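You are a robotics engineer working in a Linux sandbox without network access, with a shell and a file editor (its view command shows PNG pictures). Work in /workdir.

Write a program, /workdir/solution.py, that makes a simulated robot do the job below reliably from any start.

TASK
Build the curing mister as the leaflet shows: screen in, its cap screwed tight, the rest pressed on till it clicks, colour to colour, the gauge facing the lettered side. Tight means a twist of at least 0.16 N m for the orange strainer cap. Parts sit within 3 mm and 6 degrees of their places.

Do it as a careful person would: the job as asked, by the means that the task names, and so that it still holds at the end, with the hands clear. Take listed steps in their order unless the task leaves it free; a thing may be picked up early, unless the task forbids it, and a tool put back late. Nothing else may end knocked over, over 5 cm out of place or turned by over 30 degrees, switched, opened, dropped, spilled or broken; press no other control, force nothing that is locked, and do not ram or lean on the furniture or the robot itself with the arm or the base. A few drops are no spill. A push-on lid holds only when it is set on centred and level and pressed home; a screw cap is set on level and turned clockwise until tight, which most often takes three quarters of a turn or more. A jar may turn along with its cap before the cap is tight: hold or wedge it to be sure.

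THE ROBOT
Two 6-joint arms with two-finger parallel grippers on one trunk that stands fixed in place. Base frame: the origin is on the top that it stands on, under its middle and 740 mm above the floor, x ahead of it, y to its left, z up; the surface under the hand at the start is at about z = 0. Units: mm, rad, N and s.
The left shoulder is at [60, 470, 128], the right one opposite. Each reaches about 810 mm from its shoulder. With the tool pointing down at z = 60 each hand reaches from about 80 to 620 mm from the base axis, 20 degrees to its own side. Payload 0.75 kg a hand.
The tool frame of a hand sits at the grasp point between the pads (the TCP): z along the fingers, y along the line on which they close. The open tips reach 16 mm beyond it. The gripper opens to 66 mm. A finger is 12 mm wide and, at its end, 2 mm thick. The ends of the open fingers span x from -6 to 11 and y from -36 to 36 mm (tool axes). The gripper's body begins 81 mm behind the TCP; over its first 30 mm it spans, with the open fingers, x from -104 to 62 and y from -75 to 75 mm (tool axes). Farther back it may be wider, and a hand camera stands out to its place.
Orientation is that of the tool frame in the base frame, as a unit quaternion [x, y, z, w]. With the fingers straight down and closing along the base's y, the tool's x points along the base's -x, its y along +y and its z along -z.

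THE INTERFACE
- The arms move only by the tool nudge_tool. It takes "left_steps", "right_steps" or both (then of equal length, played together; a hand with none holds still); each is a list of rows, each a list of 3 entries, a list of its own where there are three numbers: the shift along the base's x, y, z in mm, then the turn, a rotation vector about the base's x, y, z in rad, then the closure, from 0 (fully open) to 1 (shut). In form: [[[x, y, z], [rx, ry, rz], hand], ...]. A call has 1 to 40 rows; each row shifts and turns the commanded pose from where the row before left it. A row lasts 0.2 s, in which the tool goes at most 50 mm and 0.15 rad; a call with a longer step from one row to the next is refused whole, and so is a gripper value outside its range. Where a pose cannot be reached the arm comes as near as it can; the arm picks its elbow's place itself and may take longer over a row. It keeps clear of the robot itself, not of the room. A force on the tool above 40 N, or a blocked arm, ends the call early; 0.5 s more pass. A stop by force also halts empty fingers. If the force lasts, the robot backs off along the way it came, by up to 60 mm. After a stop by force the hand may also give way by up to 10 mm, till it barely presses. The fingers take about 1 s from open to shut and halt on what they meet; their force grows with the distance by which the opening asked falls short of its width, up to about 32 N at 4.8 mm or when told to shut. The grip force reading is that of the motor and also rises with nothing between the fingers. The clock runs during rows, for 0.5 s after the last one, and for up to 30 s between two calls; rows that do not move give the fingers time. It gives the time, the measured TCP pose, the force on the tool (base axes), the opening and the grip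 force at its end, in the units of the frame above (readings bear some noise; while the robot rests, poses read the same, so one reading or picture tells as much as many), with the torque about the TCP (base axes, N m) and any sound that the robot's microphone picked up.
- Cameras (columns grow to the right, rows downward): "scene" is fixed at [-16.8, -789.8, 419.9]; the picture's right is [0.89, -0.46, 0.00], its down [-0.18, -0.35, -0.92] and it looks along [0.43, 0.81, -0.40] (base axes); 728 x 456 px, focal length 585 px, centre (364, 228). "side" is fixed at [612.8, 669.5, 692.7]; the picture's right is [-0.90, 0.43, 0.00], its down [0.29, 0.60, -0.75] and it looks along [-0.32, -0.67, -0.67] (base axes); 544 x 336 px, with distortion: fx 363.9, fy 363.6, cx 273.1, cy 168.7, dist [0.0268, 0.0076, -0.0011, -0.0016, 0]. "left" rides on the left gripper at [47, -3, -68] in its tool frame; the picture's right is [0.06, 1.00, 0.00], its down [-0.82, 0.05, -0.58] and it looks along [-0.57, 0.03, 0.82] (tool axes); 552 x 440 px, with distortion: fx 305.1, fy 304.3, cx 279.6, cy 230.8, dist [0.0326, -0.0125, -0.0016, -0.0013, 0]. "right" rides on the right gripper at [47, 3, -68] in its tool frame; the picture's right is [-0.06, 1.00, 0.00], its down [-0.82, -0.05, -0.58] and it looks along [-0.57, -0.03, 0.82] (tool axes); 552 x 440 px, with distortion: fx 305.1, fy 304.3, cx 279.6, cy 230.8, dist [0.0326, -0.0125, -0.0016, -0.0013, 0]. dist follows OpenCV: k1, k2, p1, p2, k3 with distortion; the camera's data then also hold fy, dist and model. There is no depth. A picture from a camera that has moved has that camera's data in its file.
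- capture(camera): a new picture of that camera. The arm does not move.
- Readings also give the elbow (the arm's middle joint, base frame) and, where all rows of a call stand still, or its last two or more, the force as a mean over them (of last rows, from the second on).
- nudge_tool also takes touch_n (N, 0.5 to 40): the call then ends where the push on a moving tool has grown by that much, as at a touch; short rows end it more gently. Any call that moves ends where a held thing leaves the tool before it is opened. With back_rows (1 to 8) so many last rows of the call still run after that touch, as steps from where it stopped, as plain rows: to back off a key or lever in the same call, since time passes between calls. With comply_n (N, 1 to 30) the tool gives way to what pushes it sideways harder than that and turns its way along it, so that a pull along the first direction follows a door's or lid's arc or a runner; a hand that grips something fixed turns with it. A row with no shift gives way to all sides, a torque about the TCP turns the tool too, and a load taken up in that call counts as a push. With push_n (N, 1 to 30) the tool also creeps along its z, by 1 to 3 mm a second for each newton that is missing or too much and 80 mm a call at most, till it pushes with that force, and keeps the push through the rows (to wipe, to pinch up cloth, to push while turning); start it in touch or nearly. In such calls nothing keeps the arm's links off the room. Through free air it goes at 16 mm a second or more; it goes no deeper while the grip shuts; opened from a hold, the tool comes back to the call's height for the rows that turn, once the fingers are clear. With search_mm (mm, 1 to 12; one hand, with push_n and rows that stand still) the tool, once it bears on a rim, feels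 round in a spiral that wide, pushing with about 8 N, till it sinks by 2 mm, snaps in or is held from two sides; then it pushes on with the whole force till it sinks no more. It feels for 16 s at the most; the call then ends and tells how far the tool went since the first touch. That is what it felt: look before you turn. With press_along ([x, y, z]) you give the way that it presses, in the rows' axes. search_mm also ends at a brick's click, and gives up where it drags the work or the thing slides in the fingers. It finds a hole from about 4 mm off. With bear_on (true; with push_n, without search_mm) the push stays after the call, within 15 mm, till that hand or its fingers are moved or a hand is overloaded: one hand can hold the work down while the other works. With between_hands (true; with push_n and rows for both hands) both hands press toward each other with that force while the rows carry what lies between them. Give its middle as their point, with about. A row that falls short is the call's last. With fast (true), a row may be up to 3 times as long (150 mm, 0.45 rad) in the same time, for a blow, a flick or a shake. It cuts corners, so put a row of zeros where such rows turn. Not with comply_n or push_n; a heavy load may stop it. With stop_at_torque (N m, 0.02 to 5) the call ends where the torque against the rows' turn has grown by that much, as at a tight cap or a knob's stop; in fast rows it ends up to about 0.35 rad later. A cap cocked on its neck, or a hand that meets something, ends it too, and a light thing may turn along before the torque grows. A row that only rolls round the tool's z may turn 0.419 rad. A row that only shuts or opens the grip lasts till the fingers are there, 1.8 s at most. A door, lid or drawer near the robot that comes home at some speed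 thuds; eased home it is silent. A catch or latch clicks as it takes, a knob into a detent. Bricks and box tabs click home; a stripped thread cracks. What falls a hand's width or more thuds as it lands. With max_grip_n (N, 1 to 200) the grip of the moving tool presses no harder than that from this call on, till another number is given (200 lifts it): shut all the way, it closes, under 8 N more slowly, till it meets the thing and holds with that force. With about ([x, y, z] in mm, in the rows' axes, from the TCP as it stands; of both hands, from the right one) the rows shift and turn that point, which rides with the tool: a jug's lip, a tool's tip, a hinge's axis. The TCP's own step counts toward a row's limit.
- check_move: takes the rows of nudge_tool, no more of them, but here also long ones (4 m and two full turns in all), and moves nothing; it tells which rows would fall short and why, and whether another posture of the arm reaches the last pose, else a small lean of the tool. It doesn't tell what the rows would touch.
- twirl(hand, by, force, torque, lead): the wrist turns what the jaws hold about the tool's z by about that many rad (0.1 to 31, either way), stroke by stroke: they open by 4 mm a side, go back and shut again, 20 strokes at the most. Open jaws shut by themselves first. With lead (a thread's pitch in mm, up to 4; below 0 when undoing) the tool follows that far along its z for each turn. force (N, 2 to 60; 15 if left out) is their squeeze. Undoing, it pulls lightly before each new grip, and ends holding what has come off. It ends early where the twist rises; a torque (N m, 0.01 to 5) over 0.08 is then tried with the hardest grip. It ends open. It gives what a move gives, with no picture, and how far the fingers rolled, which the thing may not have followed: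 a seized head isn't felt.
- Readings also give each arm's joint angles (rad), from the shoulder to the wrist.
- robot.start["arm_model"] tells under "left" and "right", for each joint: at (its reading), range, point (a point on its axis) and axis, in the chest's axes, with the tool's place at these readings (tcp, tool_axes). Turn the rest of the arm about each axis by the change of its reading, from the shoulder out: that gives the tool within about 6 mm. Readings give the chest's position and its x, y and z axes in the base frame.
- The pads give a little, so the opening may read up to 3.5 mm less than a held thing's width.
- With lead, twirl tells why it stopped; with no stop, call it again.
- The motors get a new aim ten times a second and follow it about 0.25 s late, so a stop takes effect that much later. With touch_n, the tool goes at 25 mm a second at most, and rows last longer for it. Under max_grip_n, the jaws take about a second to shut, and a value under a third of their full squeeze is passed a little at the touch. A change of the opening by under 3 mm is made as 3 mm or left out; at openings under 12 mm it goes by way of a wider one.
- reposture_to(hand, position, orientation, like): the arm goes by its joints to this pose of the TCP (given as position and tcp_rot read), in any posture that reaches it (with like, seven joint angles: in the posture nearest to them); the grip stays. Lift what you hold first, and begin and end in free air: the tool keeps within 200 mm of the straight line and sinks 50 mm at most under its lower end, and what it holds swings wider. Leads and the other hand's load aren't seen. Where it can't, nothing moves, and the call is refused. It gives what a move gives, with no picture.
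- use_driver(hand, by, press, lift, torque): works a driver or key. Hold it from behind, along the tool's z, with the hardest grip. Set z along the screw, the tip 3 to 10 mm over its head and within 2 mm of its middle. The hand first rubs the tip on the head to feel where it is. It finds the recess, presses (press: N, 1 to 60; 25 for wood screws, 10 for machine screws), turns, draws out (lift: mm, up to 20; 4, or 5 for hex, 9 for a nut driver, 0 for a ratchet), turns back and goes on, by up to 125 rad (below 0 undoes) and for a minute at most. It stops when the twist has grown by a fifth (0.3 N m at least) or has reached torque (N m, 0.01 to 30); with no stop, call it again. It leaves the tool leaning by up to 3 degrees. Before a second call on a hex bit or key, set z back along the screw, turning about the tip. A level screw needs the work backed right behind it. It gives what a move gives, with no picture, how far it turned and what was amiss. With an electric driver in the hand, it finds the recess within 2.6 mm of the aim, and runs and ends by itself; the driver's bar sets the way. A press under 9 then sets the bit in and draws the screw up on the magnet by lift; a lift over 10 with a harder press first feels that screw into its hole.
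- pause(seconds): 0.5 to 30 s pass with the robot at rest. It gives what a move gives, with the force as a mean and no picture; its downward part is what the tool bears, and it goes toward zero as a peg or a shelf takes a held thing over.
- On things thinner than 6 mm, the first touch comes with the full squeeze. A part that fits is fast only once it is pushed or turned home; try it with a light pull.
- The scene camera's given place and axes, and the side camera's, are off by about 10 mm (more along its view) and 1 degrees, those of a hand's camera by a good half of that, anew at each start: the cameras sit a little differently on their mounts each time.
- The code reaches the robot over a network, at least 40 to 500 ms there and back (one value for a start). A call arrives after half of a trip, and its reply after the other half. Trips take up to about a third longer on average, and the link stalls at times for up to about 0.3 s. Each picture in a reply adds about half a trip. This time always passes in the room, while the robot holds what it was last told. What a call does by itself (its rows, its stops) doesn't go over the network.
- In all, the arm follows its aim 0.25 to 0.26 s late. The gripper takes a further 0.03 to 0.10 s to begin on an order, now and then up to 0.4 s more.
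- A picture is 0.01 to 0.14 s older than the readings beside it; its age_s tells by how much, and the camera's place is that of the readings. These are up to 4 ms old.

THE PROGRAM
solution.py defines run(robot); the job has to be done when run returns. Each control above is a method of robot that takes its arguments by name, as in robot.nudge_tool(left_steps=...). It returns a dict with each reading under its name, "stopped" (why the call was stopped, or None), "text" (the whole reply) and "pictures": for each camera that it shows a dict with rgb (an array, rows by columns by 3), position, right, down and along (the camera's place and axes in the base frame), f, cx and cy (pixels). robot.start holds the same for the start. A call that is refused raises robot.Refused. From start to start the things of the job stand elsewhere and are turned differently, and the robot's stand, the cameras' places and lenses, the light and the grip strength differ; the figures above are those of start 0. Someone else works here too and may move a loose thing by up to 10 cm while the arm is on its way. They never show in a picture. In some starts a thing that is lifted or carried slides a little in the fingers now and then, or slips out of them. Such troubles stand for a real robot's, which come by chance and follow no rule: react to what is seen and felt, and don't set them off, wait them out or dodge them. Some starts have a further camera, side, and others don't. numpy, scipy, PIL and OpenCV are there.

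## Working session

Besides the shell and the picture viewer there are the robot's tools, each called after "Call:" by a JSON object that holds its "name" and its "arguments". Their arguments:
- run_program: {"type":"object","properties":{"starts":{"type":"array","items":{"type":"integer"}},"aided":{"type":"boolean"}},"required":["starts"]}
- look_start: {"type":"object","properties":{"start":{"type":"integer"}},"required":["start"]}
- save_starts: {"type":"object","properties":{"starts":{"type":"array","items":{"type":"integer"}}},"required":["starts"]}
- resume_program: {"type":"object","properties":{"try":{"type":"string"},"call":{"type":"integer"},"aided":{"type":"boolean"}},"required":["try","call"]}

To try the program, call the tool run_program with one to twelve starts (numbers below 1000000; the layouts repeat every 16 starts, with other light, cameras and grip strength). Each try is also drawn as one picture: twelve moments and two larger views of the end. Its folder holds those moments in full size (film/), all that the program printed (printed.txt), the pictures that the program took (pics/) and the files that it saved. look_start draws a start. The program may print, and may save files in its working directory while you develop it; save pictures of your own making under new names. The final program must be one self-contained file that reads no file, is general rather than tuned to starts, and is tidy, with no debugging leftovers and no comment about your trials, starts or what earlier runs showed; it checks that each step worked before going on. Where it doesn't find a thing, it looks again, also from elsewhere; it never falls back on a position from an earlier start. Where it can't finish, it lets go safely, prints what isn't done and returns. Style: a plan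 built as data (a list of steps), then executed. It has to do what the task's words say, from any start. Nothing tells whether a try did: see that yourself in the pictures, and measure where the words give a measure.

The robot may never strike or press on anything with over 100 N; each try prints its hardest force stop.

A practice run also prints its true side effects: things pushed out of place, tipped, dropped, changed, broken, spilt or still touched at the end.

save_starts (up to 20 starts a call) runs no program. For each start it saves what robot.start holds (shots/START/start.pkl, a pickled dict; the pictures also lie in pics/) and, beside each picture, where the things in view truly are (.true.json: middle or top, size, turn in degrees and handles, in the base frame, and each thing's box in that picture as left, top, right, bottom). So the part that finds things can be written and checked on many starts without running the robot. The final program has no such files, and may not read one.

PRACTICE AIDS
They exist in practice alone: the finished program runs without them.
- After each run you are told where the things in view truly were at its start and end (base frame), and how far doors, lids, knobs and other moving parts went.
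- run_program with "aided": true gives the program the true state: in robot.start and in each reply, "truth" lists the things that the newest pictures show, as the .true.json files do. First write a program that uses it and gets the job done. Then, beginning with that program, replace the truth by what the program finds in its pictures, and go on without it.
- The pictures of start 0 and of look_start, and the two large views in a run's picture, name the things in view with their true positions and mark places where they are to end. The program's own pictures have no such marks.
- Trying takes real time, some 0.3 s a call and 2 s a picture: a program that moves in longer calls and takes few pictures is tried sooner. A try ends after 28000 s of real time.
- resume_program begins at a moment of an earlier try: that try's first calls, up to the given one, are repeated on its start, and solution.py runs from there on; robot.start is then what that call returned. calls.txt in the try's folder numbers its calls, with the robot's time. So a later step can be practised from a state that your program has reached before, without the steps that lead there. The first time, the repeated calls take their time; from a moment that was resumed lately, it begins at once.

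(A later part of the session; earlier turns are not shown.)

```bash
cd /workdir; ls; wc -l src/* dev/*.py; cat runs/009_start13/printed.txt | head -120
```

```text
build.py
dev
pics
runs
shots
solution.py
src
start0
tools
view
   135 src/10_geometry.py
   182 src/20_shapes.py
    55 src/25_parts.py
    33 src/30_colours.py
   221 src/35_vision.py
    91 src/40_search.py
    67 src/45_calibration.py
    94 src/50_arm.py
    60 dev/base0.py
    30 dev/cal1.py
    32 dev/cal2.py
    24 dev/cal3.py
    37 dev/cal4.py
     8 dev/cal5.py
    59 dev/calf.py
    18 dev/col0.py
    35 dev/col1.py
     8 dev/col2.py
    55 dev/dbg.py
    25 dev/exp1.py
    40 dev/exp2.py
    27 dev/exp3.py
    25 dev/exp4.py
    45 dev/exp5.py
    15 dev/fv.py
   140 dev/geo0.py
    25 dev/gmm.py
    16 dev/grip.py
   892 dev/lib.py
    45 dev/off.py
    26 dev/sid.py
     9 dev/t_col.py
    13 dev/t_mount.py
  2587 total
cal right 0.94 True 0.9
cal right 0.84 True 1.1
cal right 0.92 True 2.1
cal right 0.9 True 0.3
===== green knob search
found green knob [[ 263.52 -318.73   25.26]] [ 257. -318.   26.] tilt 1.1868212810468521 0.9521276595744681
  settle [[3.0, -2.7, -7.2], [0.6, 2.5, 4.0], [0.0, -1.2, -2.8], [-0.5, 1.5, 3.4], [-0.6, -1.6, -4.0], [1.0, 1.5, 3.5]] [-1.13 -0.68 -2.47 -0.54  0.73 -0.13]
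relook [ 0.92  1.18 -1.36  0.58 -0.11 -2.39]
  settle [[2.4, -1.0, 4.8], [-2.4, -0.2, -3.9], [2.1, 1.1, 3.4], [-1.9, -1.4, -3.8], [1.0, 0.7, 3.5], [0.2, -1.4, -3.7]] [ 0.91  1.66  4.69  0.61 -0.64  0.11]
gripped t 57.8 tool [ 263.81 -319.14   37.28] F [-6.4, -2.8, -0.2] T [0.15, -0.31, 0.04] w 27.3 g 32.6 stop None {}
  inhand grip sup 0.61 n 100 change [-1.   -0.77 -0.97 -0.19  2.88  0.62]
  inhand lift sup 0.70 n 103 change [ 0.15  0.06 -0.07 -0.28  1.46  1.42]
lifted t 60.3 tool [ 265.67 -319.91  109.29] F [3.5, -0.7, -9.5] T [0.3, -0.23, -0.05] w 27.3 g 33.1 stop None {}
  settle [[3.1, -2.3, -8.4], [-0.1, -0.6, 1.6]] [-0.1  -0.56  1.65  0.35 -0.21  0.43]
  inhand over sup 0.58 n 102 change [ 0.13  0.05 -0.33 -0.65 -0.05 -2.29]
block 0.8634361233480177 227 [ 0.32  1.05  0.43  0.14  0.01 -0.  ] True 0.8881309785934083
  settle [[0.1, 0.4, -3.5], [0.9, 0.5, 1.3], [0.5, 0.0, 0.9]] [ 0.47  0.02  0.94 -0.03 -0.09 -0.14]
before t 70.5 tool [464.26 -72.03  78.25] F [-13.3, -13.3, -2.7] T [0.28, -0.21, 0.0] w 27.3 g 32.6 stop None {}
     rel [-0.47 -0.2  12.06] axis [0.09 0.01]
time: 89.3
left_position: [247.9, 335.6, 292.0]
left_tcp_rot: [0.0, 1.0, -0.011, 0.005]
left_contact_force: [0.7, -0.3, 0.8]
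left_mean force: [0.94, -0.69, 0.26]
left_torque: [0.0, 0.02, 0.01]
left_width: 66.0
left_grip_force: 0.0
left_joint angles: [0.611, -0.414, 0.0, 1.766, 0.012, 1.77, 0.611]
left_elbow: [5.9, 508.0, 426.9]
right_position: [465.0, -73.6, 63.3]
right_tcp_rot: [-0.386, 0.901, 0.074, 0.181]
right_contact_force: [7.6, 8.8, 15.2]
right_mean force: [0.64, 0.83, 11.72]
right_torque: [-0.21, 0.23, -0.03]
right_width: 27.3
right_grip_force: 33.3
right_joint angles: [0.771, 0.555, 0.0, 1.372, 0.012, 0.822, -0.045]
right_elbow: [208.9, -325.0, 352.0]
right joints allow a turn about the tool's z of: [2.967, -2.967]
the right tool went since the first touch: [3.2, -1.2, -0.6]
chest position: [0.1, -0.2, 127.9]
chest axes: [[1.0, 0.0, 0.0002], [0.0, 1.0, 0.0], [-0.0002, 0.0, 1.0]]
searched t 89.3 tool [469.5  -71.81  66.24] F [7.6, 8.8, 15.2] T [-0.21, 0.23, -0.03] w 27.3 g 33.3 stop None {'the right tool went since the first touch': [3.2, -1.2, -0.6]}
     rel [4.59 2.81 0.17] axis [-0.75 -1.71]
  inhand pressed sup 0.54 n 107 change [ 1.93  0.15 -1.87  0.56  6.26  2.52]
after t 89.3 tool [469.5  -71.81  66.24] F [7.6, 8.8, 15.2] T [-0.21, 0.23, -0.03] w 27.3 g 33.3 stop None {'the right tool went since the first touch': [3.2, -1.2, -0.6]}
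     rel [3.51 0.52 1.09] axis [2.06 3.86]
relaxed t 89.3 tool [469.5  -71.81  66.24] F [7.6, 8.8, 15.2] T [-0.21, 0.23, -0.03] w 27.3 g 33.3 stop None {'the right tool went since the first touch': [3.2, -1.2, -0.6]}
     rel [3.51 0.52 1.09] axis [2.06 3.86]
block 0.7972350230414746 [ 2.69 -1.53 -0.17 -0.06  0.   -0.17]
seat 0.65625 [0.05 0.15 0.34]
===== yellow knob plain
found yellow knob [[ 235.74 -168.01   25.67]] [ 229. -167.   26.] tilt 0.539302047310347 0.9202127659574468
  settle [[2.4, -1.4, -2.7], [-0.6, 0.3, 3.3], [-0.4, 0.5, -2.6]] [-0.43  0.45 -2.65 -0.51  0.1   0.25]
relook [ 0.7   1.39 -1.75  0.41 -0.26  0.56]
  settle [[0.7, -0.8, 4.7], [-1.4, 0.4, -2.1], [0.3, -0.6, 1.7]] [ 0.35 -0.61  1.71  0.39  0.06  0.03]
gripped t 124.0 tool [ 235.49 -166.17   39.64] F [-4.4, -7.8, 0.8] T [0.19, -0.2, 0.09] w 27.3 g 32.9 stop None {}
  inhand grip sup 0.66 n 100 change [-1.41  0.99 -1.21 -0.09  4.02  0.39]
  inhand lift sup 0.61 n 100 change [-0.3   0.03  0.42  0.17 -0.4  -1.21]
lifted t 126.6 tool [ 232.07 -168.69  114.32] F [1.4, 0.2, -8.7] T [0.31, -0.2, 0.03] w 27.3 g 33.0 stop None {}
  settle [[1.3, 3.1, -13.1], [-2.0, -1.0, 0.3], [1.0, 0.2, 0.3]] [ 0.98  0.22  0.28  0.19 -0.02 -0.06]
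  inhand over sup 0.69 n 101 change [ 0.19  0.05 -0.27 -0.36  0.43  1.6 ]
block 0.7115384615384616 312 [ 2.47 -1.41 -0.07 -0.06 -0.07 -0.17] True 29.904660955978756
  settle [[-0.8, -1.3, -2.2], [-0.7, -0.1, -0.9], [0.5, 0.0, 0.6]] [ 0.47  0.    0.57  0.25 -0.01  0.01]
before t 137.6 tool [417.46 -54.34  81.05] F [2.2, 2.9, 4.8] T [-0.16, 0.26, -0.06] w 27.3 g 33.5 stop None {}
     rel [-0.39 -0.3  12.43] axis [-0.08  0.23]
down0 t 139.0 tool [416.93 -53.81  79.37] F [1.6, 2.6, 9.4] T [-0.38, 0.39, 0.0] w 27.3 g 33.5 stop None {}
     rel [-1.02  0.06 10.76] axis [-0.22  0.06]
down1 t 140.0 tool [418.12 -52.43  79.49] F [4.2, 4.4, 13.2] T [-0.55, 0.22, 0.02] w 27.3 g 32.7 stop None {}
     rel [-0.49  2.03 10.89] axis [-0.18 -0.43]
down2 t 140.9 tool [418.49 -51.93  79.42] F [4.8, 5.0, 15.1] T [-0.53, 0.17, -0.02] w 27.3 g 33.1 stop None {}
     rel [-0.28  2.88 10.85] axis [-0.33 -0.94]
down3 t 142.0 tool [418.76 -51.44  79.34] F [2.4, 4.7, 18.4] T [-0.49, 0.17, 0.01] w 27.3 g 32.6 stop None {}
     rel [-0.19  3.72 10.81] axis [-0.39 -1.51]
down4 t 142.9 tool [419.23 -50.53  79.47] F [-0.7, 0.2, 18.0] T [-0.51, 0.19, 0.02] w 27.3 g 33.0 stop None {}
     rel [-0.05  4.91 10.96] axis [-0.52 -1.87]
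down5 t 143.9 tool [420.1  -49.34  79.09] F [4.2, 3.2, 20.7] T [-0.44, 0.19, -0.01] w 27.3 g 33.1 stop None {}
     rel [ 0.35  6.59 10.62] axis [-0.67 -2.37]
down6 t 144.9 tool [420.67 -48.43  78.82] F [0.6, -0.5, 21.1] T [-0.42, 0.2, 0.02] w 27.3 g 33.2 stop None {}
     rel [ 0.57  7.88 10.38] axis [-0.79 -2.86]
down7 t 145.9 tool [422.13 -46.94  78.47] F [1.2, 0.7, 23.7] T [-0.41, 0.13, 0.0] w 27.3 g 32.5 stop None {}
     rel [ 1.42 10.2  10.09] axis [-1.   -3.63]
down8 t 147.0 tool [423.19 -45.84  77.59] F [3.1, 3.3, 24.8] T [-0.45, 0.1, 0.04] w 27.3 g 33.5 stop None {}
     rel [ 2.03 11.87  9.26] axis [-1.14 -4.13]
down9 t 148.0 tool [424.16 -44.23  76.53] F [-0.2, 1.4, 24.4] T [-0.42, 0.07, 0.07] w 27.3 g 33.5 stop None {}
     rel [ 2.39 13.93  8.23] axis [-1.36 -4.56]
down10 t 149.0 tool [425.53 -42.63  74.05] F [5.2, 8.0, 24.0] T [-0.31, 0.33, 0.09] w 27.3 g 33.0 stop None {}
     rel [ 3.09 16.18  5.81] axis [-1.54 -5.05]
down11 t 150.0 tool [427.03 -44.92  69.33] F [9.0, 9.7, 28.0] T [-0.36, 0.15, -0.04] w 27.3 g 32.7 stop None {}
     rel [ 5.33 14.47  1.05] axis [-1.4  -4.66]
down12 t 151.0 tool [427.4  -44.62  68.86] F [10.1, 10.9, 28.4] T [-0.33, 0.18, -0.05] w 27.3 g 33.0 stop None {}
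     rel [ 5.61 15.06  0.6 ] axis [-1.55 -5.  ]
down13 t 152.1 tool [427.96 -43.82  67.68] F [7.0, 8.0, 26.4] T [-0.38, 0.15, 0.0] w 27.3 g 33.3 stop None {}
     rel [ 5.88 16.26 -0.52] axis [-1.69 -5.5 ]
  inhand pressed sup 0.51 n 91 change [-5.97 -0.42 -0.5   1.98 -9.49 -3.74]
after t 152.1 tool [427.96 -43.82  67.68] F [7.0, 8.0, 26.4] T [-0.38, 0.15, 0.0] w 27.3 g 33.3 stop None {}
     rel [ 7.77 20.92  2.76] axis [ -7.39 -13.51]
relaxed t 153.8 tool [428.51 -43.58  66.03] F [9.3, 13.4, 12.2] T [-0.28, 0.27, -0.06] w 27.3 g 32.9 stop None {}
     rel [ 8.54 22.52  1.69] axis [ -8.23 -16.22]
block 0.7267267267267268 [ 1.68 -0.9  -0.   -0.03 -0.06 -0.15]
seat 0.35 [ 0.52 -0.12  4.92]
===== red knob joint
found red knob [[ 170.69 -262.92   12.65]] [ 164. -260.   14.] tilt 1.853052875255099 0.8709677419354839
  settle [[-2.1, -0.5, -4.7], [1.2, 0.4, 3.6], [-1.4, 0.1, -4.6], [1.8, -0.2, 4.6], [-0.1, -2.0, -4.2], [-0.0, 1.1, 3.1]] [-0.91  1.56 -2.34 -0.27  0.09 -0.28]
relook [-0.05  1.51 -1.26  0.85 -0.    1.49]
  settle [[1.6, -1.2, 1.6], [-1.1, -0.5, -1.4], [0.5, -0.7, 0.7]] [ 0.45 -0.68  0.68  0.19 -0.13 -0.27]
gripped t 193.9 tool [ 170.25 -262.26   27.14] F [-1.3, -4.8, 6.0] T [-0.29, 0.23, -0.03] w 27.3 g 33.4 stop None {}
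  inhand grip sup 0.69 n 99 change [-1.3  -0.07 -0.56  0.94  5.4   0.97]
  inhand lift sup 0.73 n 100 change [-0.1  -0.09  0.17  0.19  0.08 -1.39]
lifted t 196.4 tool [ 169.3  -265.16   97.71] F [-1.2, 3.9, -10.5] T [0.29, -0.27, -0.02] w 27.3 g 32.6 stop None {}
  settle [[2.8, 0.3, -11.8], [-1.1, 0.1, -1.0]] [-1.13  0.1  -1.    0.02  0.12  0.29]
  inhand over sup 0.67 n 100 change [ 0.02  0.    0.    0.03  0.03 -0.03]
block 0.7473404255319149 376 [ 1.67 -1.32  0.02 -0.11  0.04 -0.1 ] True 19.823193513124977
  settle [[-2.9, -0.2, -1.6], [1.8, 0.3, 1.1], [0.5, -0.7, 0.4], [-0.3, 0.1, -1.6], [0.6, -0.8, 0.5], [0.2, -0.4, 0.1]] [ 0.22 -0.36  0.12  0.3  -0.11  0.26]
before t 210.2 tool [370.27 -34.77  82.12] F [-9.1, -12.7, -1.7] T [0.32, -0.13, -0.04] w 27.3 g 32.9 stop None {}
     rel [-0.32  0.08 12.86] axis [0.01 0.32]
entered t 212.4 tool [370.65 -35.    79.64] F [2.1, 6.0, 12.9] T [-0.44, 0.31, -0.05] w 27.3 g 33.2 stop None {}
     rel [ 0.04  0.37 10.42] axis [ 0.13 -0.38]
F4 t 213.6 tool [370.62 -35.09  79.66] F [2.1, 6.8, 14.2] T [-0.09, -0.06, 0.03] w 27.3 g 33.1 stop None {}
     rel [ 0.11  0.44 10.47] axis [-0.01 -0.73]
```

```bash
cd /workdir; cat src/10_geometry.py src/20_shapes.py src/25_parts.py
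```

```text
"""Builds the curing mister with two arms, guided by the hand cameras.

Poses are 4x4 matrices (mm, base frame). A part's own frame has its origin in the mouth of its
socket and z along its axis, pointing up once it is fitted.
"""
from dataclasses import dataclass
from functools import cached_property

import cv2
import numpy as np
from scipy.spatial import ConvexHull
from scipy.spatial.transform import Rotation

DEG = np.pi / 180
X, Y, Z = 0, 1, 2
RANDOM = np.random.default_rng(1)


# ---------------------------------------------------------------- geometry

def shift(x=0.0, y=0.0, z=0.0):
    """Translation; like the other helpers here it also works on stacks."""
    offset = np.stack(np.broadcast_arrays(x, y, z), -1)
    pose = np.tile(np.eye(4), offset.shape[:-1] + (1, 1))
    pose[..., :3, 3] = offset
    return pose


def turn(axis, angle):
    pose = np.tile(np.eye(4), np.shape(angle) + (1, 1))
    i, j = (axis + 1) % 3, (axis + 2) % 3
    pose[..., i, i] = pose[..., j, j] = np.cos(angle)
    pose[..., j, i] = np.sin(angle)
    pose[..., i, j] = -np.sin(angle)
    return pose


def frame(rotation, position):
    pose = np.eye(4)
    pose[:3, :3], pose[:3, 3] = rotation, position
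    return pose


def inv(pose):
    back = pose.copy()
    back[..., :3, :3] = np.swapaxes(pose[..., :3, :3], -1, -2)
    back[..., :3, 3:] = -back[..., :3, :3] @ pose[..., :3, 3:]
    return back


def rotate(pose, vectors):
    return vectors @ np.swapaxes(pose[..., :3, :3], -1, -2)


def apply(pose, points):
    return rotate(pose, points) + (pose[..., None, :3, 3] if pose.ndim > 2 else pose[:3, 3])


def norm(vectors):
    return np.sqrt((np.asarray(vectors) ** 2).sum(-1))


def unit(vectors):
    return vectors / np.maximum(norm(vectors), 1e-9)[..., None]


def wrap(angle):
    return (angle + np.pi) % (2 * np.pi) - np.pi


def moved(pose, step):
    """The pose shifted by step[:3] and turned about its origin by step[3:], in the outer axes."""
    return frame(cv2.Rodrigues(np.array(step[3:], float))[0] @ pose[:3, :3], pose[:3, 3] + step[:3])


def between(start, end):
    """The step that moves start to end."""
    spin = Rotation.from_matrix(end[:3, :3] @ start[:3, :3].T).as_rotvec()
    return np.r_[end[:3, 3] - start[:3, 3], spin]


def tilt_of(pose):
    """Angle between the pose's z axis and straight up."""
    return np.arccos(np.clip(pose[..., 2, 2], -1, 1))


def heading(vector):
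    return np.arctan2(vector[..., 1], vector[..., 0])


# ---------------------------------------------------------------- arm kinematics

UPPER_ARM, FOREARM, HAND, ELBOW_CRANK = 305.9, 300.0, 199.7, 0.196
SIDES = {"left": -1, "right": 1}
JOINT_LOW = np.array([-2.2, -1.5, 0.50, -1.9, 0.22, -2.85])
JOINT_HIGH = np.array([2.9, 1.15, 2.85, 1.9, 2.10, 2.85])


def shoulder(side):
    return np.array([60.0, -470.0 * side, 128.0])


def links(side, joints):
    """Frames of the elbow, the wrist and the tool."""
    q = np.moveaxis(joints, -1, 0)
    waist = shift(*shoulder(side)) @ turn(Z, side * q[0])
    elbow = waist @ turn(Y, q[1] + ELBOW_CRANK) @ shift(z=UPPER_ARM) @ turn(Y, q[2] - ELBOW_CRANK)
    wrist = elbow @ shift(z=FOREARM) @ turn(Z, side * q[3]) @ turn(Y, q[4])
    return elbow, wrist, wrist @ turn(Z, side * q[5]) @ shift(z=HAND)


def forward(side, joints):
    return links(side, joints)[2]


def inverse(side, tool):
    """Joint angles for a tool pose; out of reach, those of the stretched arm."""
    wrist = tool[..., :3, 3] - HAND * tool[..., :3, 2] - shoulder(side)
    cosine = (norm(wrist) ** 2 - UPPER_ARM ** 2 - FOREARM ** 2) / (2 * UPPER_ARM * FOREARM)
    bend = np.arccos(np.clip(cosine, -1, 1))
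    lift = (np.arctan2(norm(wrist[..., :2]), wrist[..., 2])
            - np.arctan2(FOREARM * np.sin(bend), UPPER_ARM + FOREARM * np.cos(bend)))
    rest = turn(Y, -lift - bend) @ turn(Z, -heading(wrist)) @ tool
    return np.stack([side * heading(wrist), lift - ELBOW_CRANK, bend + ELBOW_CRANK,
                     side * heading(rest[..., :2, 2]), tilt_of(rest),
                     side * np.arctan2(rest[..., 2, 1], -rest[..., 2, 0])], -1)


def within_limits(joints, margin=0.0):
    return ((joints > JOINT_LOW + margin) & (joints < JOINT_HIGH - margin)).all(-1)


def jacobian(side, joints):
    tool = forward(side, joints)
    return np.array([between(tool, other) for other in forward(side, joints + 1e-5 * np.eye(6))]).T / 1e-5
# ---------------------------------------------------------------- shapes

MATERIALS = ["other", "red", "yellow", "green", "blue", "orange", "black", "white", "steel", "mesh",
             "brass", "block", "finger"]


def cone(material, low, high, radius, top_radius=None, at=(0, 0, 0), axis=(0, 0, 1)):
    """A cylinder or cut cone: base point, axis, length, both radii, material."""
    return np.r_[np.add(at, np.multiply(axis, low)), axis, high - low, radius, top_radius or radius,
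                 MATERIALS.index(material)]


class Shape:
    """A solid made of cones and convex hulls, with sample points on its edges and faces."""

    def __init__(self, cones=(), hulls=(), edge_step=1.5, face_step=4.0):
        self.cones = np.array(cones, float).reshape(-1, 10)
        self.hulls = [(MATERIALS.index(material), ConvexHull(corners)) for material, corners in hulls]
        self.planes = [np.unique(hull.equations.round(5), axis=0) for _, hull in self.hulls]
        self.edge_step, self.face_step = edge_step, face_step

    @staticmethod
    def _ring(axis, radius, step):
        angles = np.linspace(0, 2 * np.pi, max(8, int(2 * np.pi * radius / step)), endpoint=False)[:, None]
        first = unit(np.cross(axis, [1, 0.1, 0]))
        return np.cos(angles) * first + np.sin(angles) * np.cross(axis, first)

    @cached_property
    def creases(self):
        """Rows of point and direction along all sharp edges."""
        rows = []
        for piece in self.cones:
            base, axis = piece[:3], piece[3:6]
            for height, radius in ((0, piece[7]), (piece[6], piece[8])):
                ring = self._ring(axis, radius, self.edge_step)
                rows.append(np.c_[base + axis * height + radius * ring, np.cross(axis, ring)])
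        for _, hull in self.hulls:
            for face, corner in np.ndindex(hull.neighbors.shape):
                other = hull.neighbors[face, corner]
                if other > face and hull.equations[face, :3] @ hull.equations[other, :3] < 0.9999:
                    start, end = hull.points[np.delete(hull.simplices[face], corner)]
                    count = int(norm(end - start) / (2 * self.edge_step)) + 1
                    points = start + (end - start) * (np.arange(count)[:, None] + 0.5) / count
                    rows.append(np.c_[points, np.tile(unit(end - start), (count, 1))])
        return np.vstack(rows)

    def outline(self, eye):
        """The creases and the cones' flanks as seen from a point in the shape's frame."""
        rows = [self.creases]
        for piece in self.cones:
            base, axis, length, radius = piece[:3], piece[3:6], piece[6], piece[7]
            slope, height = (piece[8] - radius) / length, (eye - base) @ axis
            across = eye - base - height * axis
            cosine = (radius + slope * height) / (norm(across) + 1e-9)
            count = int(length / self.edge_step * 1.5)
            if abs(cosine) < 0.98 and count > 1:
                heights = (np.arange(count)[:, None] + 0.5) / count * length
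                for sine in np.sqrt(1 - cosine ** 2) * np.array([-1, 1]):
                    out = unit(across) * cosine + np.cross(axis, unit(across)) * sine
                    rows.append(np.c_[base + axis * heights + out * (radius + slope * heights),
                                      np.tile(unit(axis + slope * out), (count, 1))])
        return np.hsplit(np.vstack(rows), 2)

    @cached_property
    def skin(self):
        """Points, normals, areas and materials of samples of the outer surface."""
        rows, step = [], self.face_step

        def add(points, normals, area, material):
            rows.append(np.c_[points, np.broadcast_to(normals, points.shape),
                              np.tile([area / len(points), material], (len(points), 1))])

        for piece in self.cones:
            base, axis, (length, low, high, material) = piece[:3], piece[3:6], piece[6:]
            count = max(1, round(length / step))
            for share in (np.arange(count) + 0.5) / count:
                radius = low + share * (high - low)
                ring = self._ring(axis, radius, step * 1.3)
                add(base + axis * share * length + ring * radius, unit(ring + axis * (low - high) / length),
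                    2 * np.pi * radius * np.hypot(length, low - high) / count, material)
            for height, radius, way in ((0, low, -1), (length, high, 1)):
                count = max(1, round(radius / step))
                for inner in (np.arange(count) + 0.5) / count * radius:
                    add(base + axis * height + inner * self._ring(axis, inner, step * 1.3), way * axis,
                        2 * np.pi * inner * radius / count, material)
        for material, hull in self.hulls:
            for corners, plane in zip(hull.points[hull.simplices], hull.equations):
                area = norm(np.cross(corners[1] - corners[0], corners[2] - corners[0])) / 2
                if area > step ** 2:
                    add(RANDOM.dirichlet([1, 1, 1], int(area / step ** 2 / 3) + 1) @ corners, plane[:3], area, material)
        rows = np.vstack(rows)
        rows = rows[~self.contains(rows[:, :3] + 0.3 * rows[:, 3:6])]
        return rows[:, :3], rows[:, 3:6], rows[:, 6], rows[:, 7].astype(int)

    @cached_property
    def convex_pieces(self):
        """Corner points of each convex piece."""
        rings = [self._ring(piece[3:6], 1, 0.4) for piece in self.cones]
        return [np.vstack([piece[:3] + ring * piece[7], piece[:3] + piece[3:6] * piece[6] + ring * piece[8]])
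                for piece, ring in zip(self.cones, rings)] + [hull.points for _, hull in self.hulls]

    def contains(self, points):
        inside = np.zeros(len(points), bool)
        for piece in self.cones:
            height = (points - piece[:3]) @ piece[3:6]
            radius = piece[7] + (piece[8] - piece[7]) * height / piece[6]
            inside |= (height > 0) & (height < piece[6]) & (norm(points - piece[:3]) ** 2 < radius ** 2 + height ** 2)
        for planes in self.planes:
            inside |= (points @ planes[:, :3].T + planes[:, 3] < 0).all(1)
        return inside


def cast(scene, rays):
    """Depth, material and scene index of what unit rays from the origin hit in [(shape, pose)]."""
    depth, material, item = np.full(len(rays), np.inf), np.zeros(len(rays), int), np.full(len(rays), -1)
    cones = np.vstack([np.c_[apply(pose, shape.cones[:, :3]), rotate(pose, shape.cones[:, 3:6]),
                             shape.cones[:, 6:], np.full(len(shape.cones), index)]
                       for index, (shape, pose) in enumerate(scene)])
    middle = cones[:, :3] + cones[:, 3:6] * cones[:, 6:7] / 2
    bound = norm(middle) ** 2 - cones[:, 6] ** 2 / 4 - cones[:, 7:9].max(1) ** 2
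    which, ray = np.nonzero(middle @ rays.T > np.sqrt(np.maximum(bound, 0))[:, None])
    cones, way = cones[which], rays[ray]
    base, axis, length = cones[:, :3], cones[:, 3:6], cones[:, 6]
    along, offset = (way * axis).sum(1) + 1e-12, (base * axis).sum(1)
    slope = (cones[:, 8] - cones[:, 7]) / length
    radius = cones[:, 7] - slope * offset
    a = 1 - along ** 2 * (1 + slope ** 2) + 1e-12
    b = along * offset - (way * base).sum(1) - radius * slope * along
    square = b ** 2 - a * (norm(base) ** 2 - offset ** 2 - radius ** 2)
    first, second = (-b - np.sqrt(abs(square))) / a, (-b + np.sqrt(abs(square))) / a
    caps = np.array([offset, offset + length]) / along
    near = np.maximum(np.where((a > 0) | (slope * along > 0), first, -np.inf), caps.min(0))
    far = np.minimum(np.where((a > 0) | (slope * along <= 0), second, np.inf), caps.max(0))
    hits = np.nonzero((square > 0) & (near < far) & (near > 0))[0]
    hits = hits[np.argsort(-near[hits])]
    depth[ray[hits]], material[ray[hits]], item[ray[hits]] = near[hits], cones[hits, 9], cones[hits, 10]
    for index, (shape, pose) in enumerate(scene):
        for (hull_material, _), planes in zip(shape.hulls, shape.planes):
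            normals = rotate(pose, planes[:, :3])
            facing = normals @ rays.T + 1e-12
            reach = (normals @ pose[:3, 3] - planes[:, 3])[:, None] / facing
            near, far = np.where(facing < 0, reach, -np.inf).max(0), np.where(facing > 0, reach, np.inf).min(0)
            hits = (near < far) & (near > 0) & (near < depth)
            depth[hits], material[hits], item[hits] = near[hits], hull_material, index
    return depth, material, item


def finger_shape(side):
    """One finger in the tool frame, with the gripper shut."""
    tip = [(7.4, 17), (-2.5, 17), (1.3, -1)]
    profiles = [tip + [(15.7, -25), (5.7, -25)], [(15.7, -25), (5.7, -25), (8.8, -42), (18.2, -38)],
                [(18.2, -38), (8.8, -42), (18, -51), (24.9, -45), (26.2, -51), (21.7, -57), (17, -55)],
                [(2.5, 17)] + tip[1:] + [(-17.6, -48.3), (-26.3, -48.3)],
                [(-17.6, -48.3), (-26.3, -48.3), (-31, -62), (-23, -62)],
                [(21.7, -57), (17, -55), (-25, -60), (-25, -75), (18, -75)]]
    return Shape(hulls=[("finger", [(x, side * (PAD_SLOPE * (FINGER_TIP - z) + thickness), z) for x, z in profile
                                    for thickness in (0, min(20, 1.9 + 0.44 * (FINGER_TIP - z)))])
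                        for profile in profiles], edge_step=0.6)


FINGER_TIP, PAD_SLOPE = 17.0, 0.102
FINGERS = {side: finger_shape(side) for side in (1, -1)}


def finger_outline(width):
    """Points and directions along the finger edges that stand out against any background."""
    points, ways = [], []
    for side in (1, -1):
        def corner(x, z, outer=False):
            back = FINGER_TIP - z
            return np.array([x, side * (width / 2 + (1.9 + 0.442 * back if outer else PAD_SLOPE * back)), z])

        for start, end, way, shares in ((corner(7.4, 17), corner(-2.5, 17), -1, np.linspace(0.2, 0.8, 8)),
                                        (corner(-2.5, 17), corner(-25.1, -45), -1, np.linspace(0.04, 0.9, 25)),
                                        (corner(7.4, 17, True), corner(15.8, -25, True), 1, np.linspace(0.04, 0.9, 25))):
            points.append(start + (end - start) * shares[:, None])
            ways.append(np.tile(unit(end - start) * way * side, (len(shares), 1)))
    return np.vstack(points), np.vstack(ways)


def finger_scene(tool, width):
    return [(shape, tool @ shift(y=side * width / 2)) for side, shape in FINGERS.items()]
# ---------------------------------------------------------------- the block and its parts

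BOARD_TOP, BLOCK_TOP, WASHER, SPIGOT_TOP = 12.0, 38.0, 3.0, 13.5
WELL = (-116, 24)
SPIGOTS = {"gauge": (-46, 30, 4.9, "steel"), "drain cap": (-119, -36, 3.9, "black"), "hose tail": (-51, -31, 4.9, "blue"),
           "red riser": (14, 30, 4.9, "red"), "yellow riser": (67, 30, 4.9, "yellow"), "green riser": (120, 30, 4.9, "green"),
           "red knob": (14, -31, 3.9, "red"), "yellow knob": (67, -31, 3.9, "yellow"), "green knob": (120, -31, 3.9, "green")}


def block_shape():
    """The origin is the middle of the top face; the lettered side faces -y."""
    slab = [(sx * (150 - inset), sy * (55 - inset), z) for sx in (-1, 1) for sy in (-1, 1)
            for inset, z in ((1.5, 0), (0, -1.5), (0, -24.5), (1.5, -26))]
    cones, hulls = [cone("brass", 0, 21, 16.4, at=WELL + (0,))], [("block", slab)]
    for x, y, radius, colour in SPIGOTS.values():
        cones.append(cone("brass", WASHER, SPIGOT_TOP, radius, at=(x, y, 0)))
        if colour == "steel":
            hulls.append((colour, [(x + 12.4 * np.cos(a), y + 12.4 * np.sin(a), z)
                                   for a in np.arange(6) * 60 * DEG for z in (0, WASHER)]))
        else:
            cones.append(cone(colour, 0, WASHER, 12.45, at=(x, y, 0)))
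    return Shape(cones, hulls, edge_step=2.2, face_step=7.0)


BLOCK = block_shape()


@dataclass(eq=False)
class Part:
    name: str
    shape: Shape
    colour: str
    length: float
    radius: float
    rests: tuple = (0, 180, 90, 90, 90, 90)


def make_parts():
    parts = [Part("screen", Shape([cone("white", 0, 4, 11.5), cone("mesh", 4, 38, 10.5), cone("white", 38, 42, 11.5)]),
                  "white", 42, 11.5),
             Part("strainer cap", Shape([cone("orange", 0, 42, 20.8)], face_step=6.0), "orange", 42, 21),
             Part("gauge", Shape([cone("steel", 0, 18, 10.5), cone("steel", 18, 21, 5),
                                  cone("black", -10.5, 10.5, 20, at=(0, 0, 40), axis=(0, 1, 0))], face_step=5.0),
                  "black", 60, 10.5, (0, 91, 91, 91)),
             Part("hose tail", Shape([cone("blue", 0, 18, 10.5), cone("blue", 18, 46, 7)]), "blue", 46, 10.5, (0, 97, 97, 97)),
             Part("drain cap", Shape([cone("black", 0, 20, 9.5)]), "black", 20, 9.5)]
    for colour, length in (("red", 78), ("yellow", 103), ("green", 128)):
        parts += [Part(colour + " riser", Shape([cone(colour, 0, 18, 10.5), cone("white", 18, length - 15, 7.5),
                                                 cone("white", length - 15, length - 11, 9.5),
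                                                 cone("brass", length - 11, length, 3.9)], face_step=5.0),
                       colour, length, 10.5, (0, 92, 92, 92, 92)),
                  Part(colour + " knob", Shape([cone(colour, 0, 14, 9), cone(colour, 14, 27, 14.3)]), colour, 27, 14.3, (0, 180, 94, 94, 94)),
                  Part(colour + " nozzle", Shape([cone(colour, 0, 18, 9.5), cone(colour, 18, 24, 9, 4),
                                                  cone("brass", 24, 28, 2.5)], face_step=3.5), colour, 28, 9.5, (0, 90, 90, 90))]
    return {part.name: part for part in parts}
```

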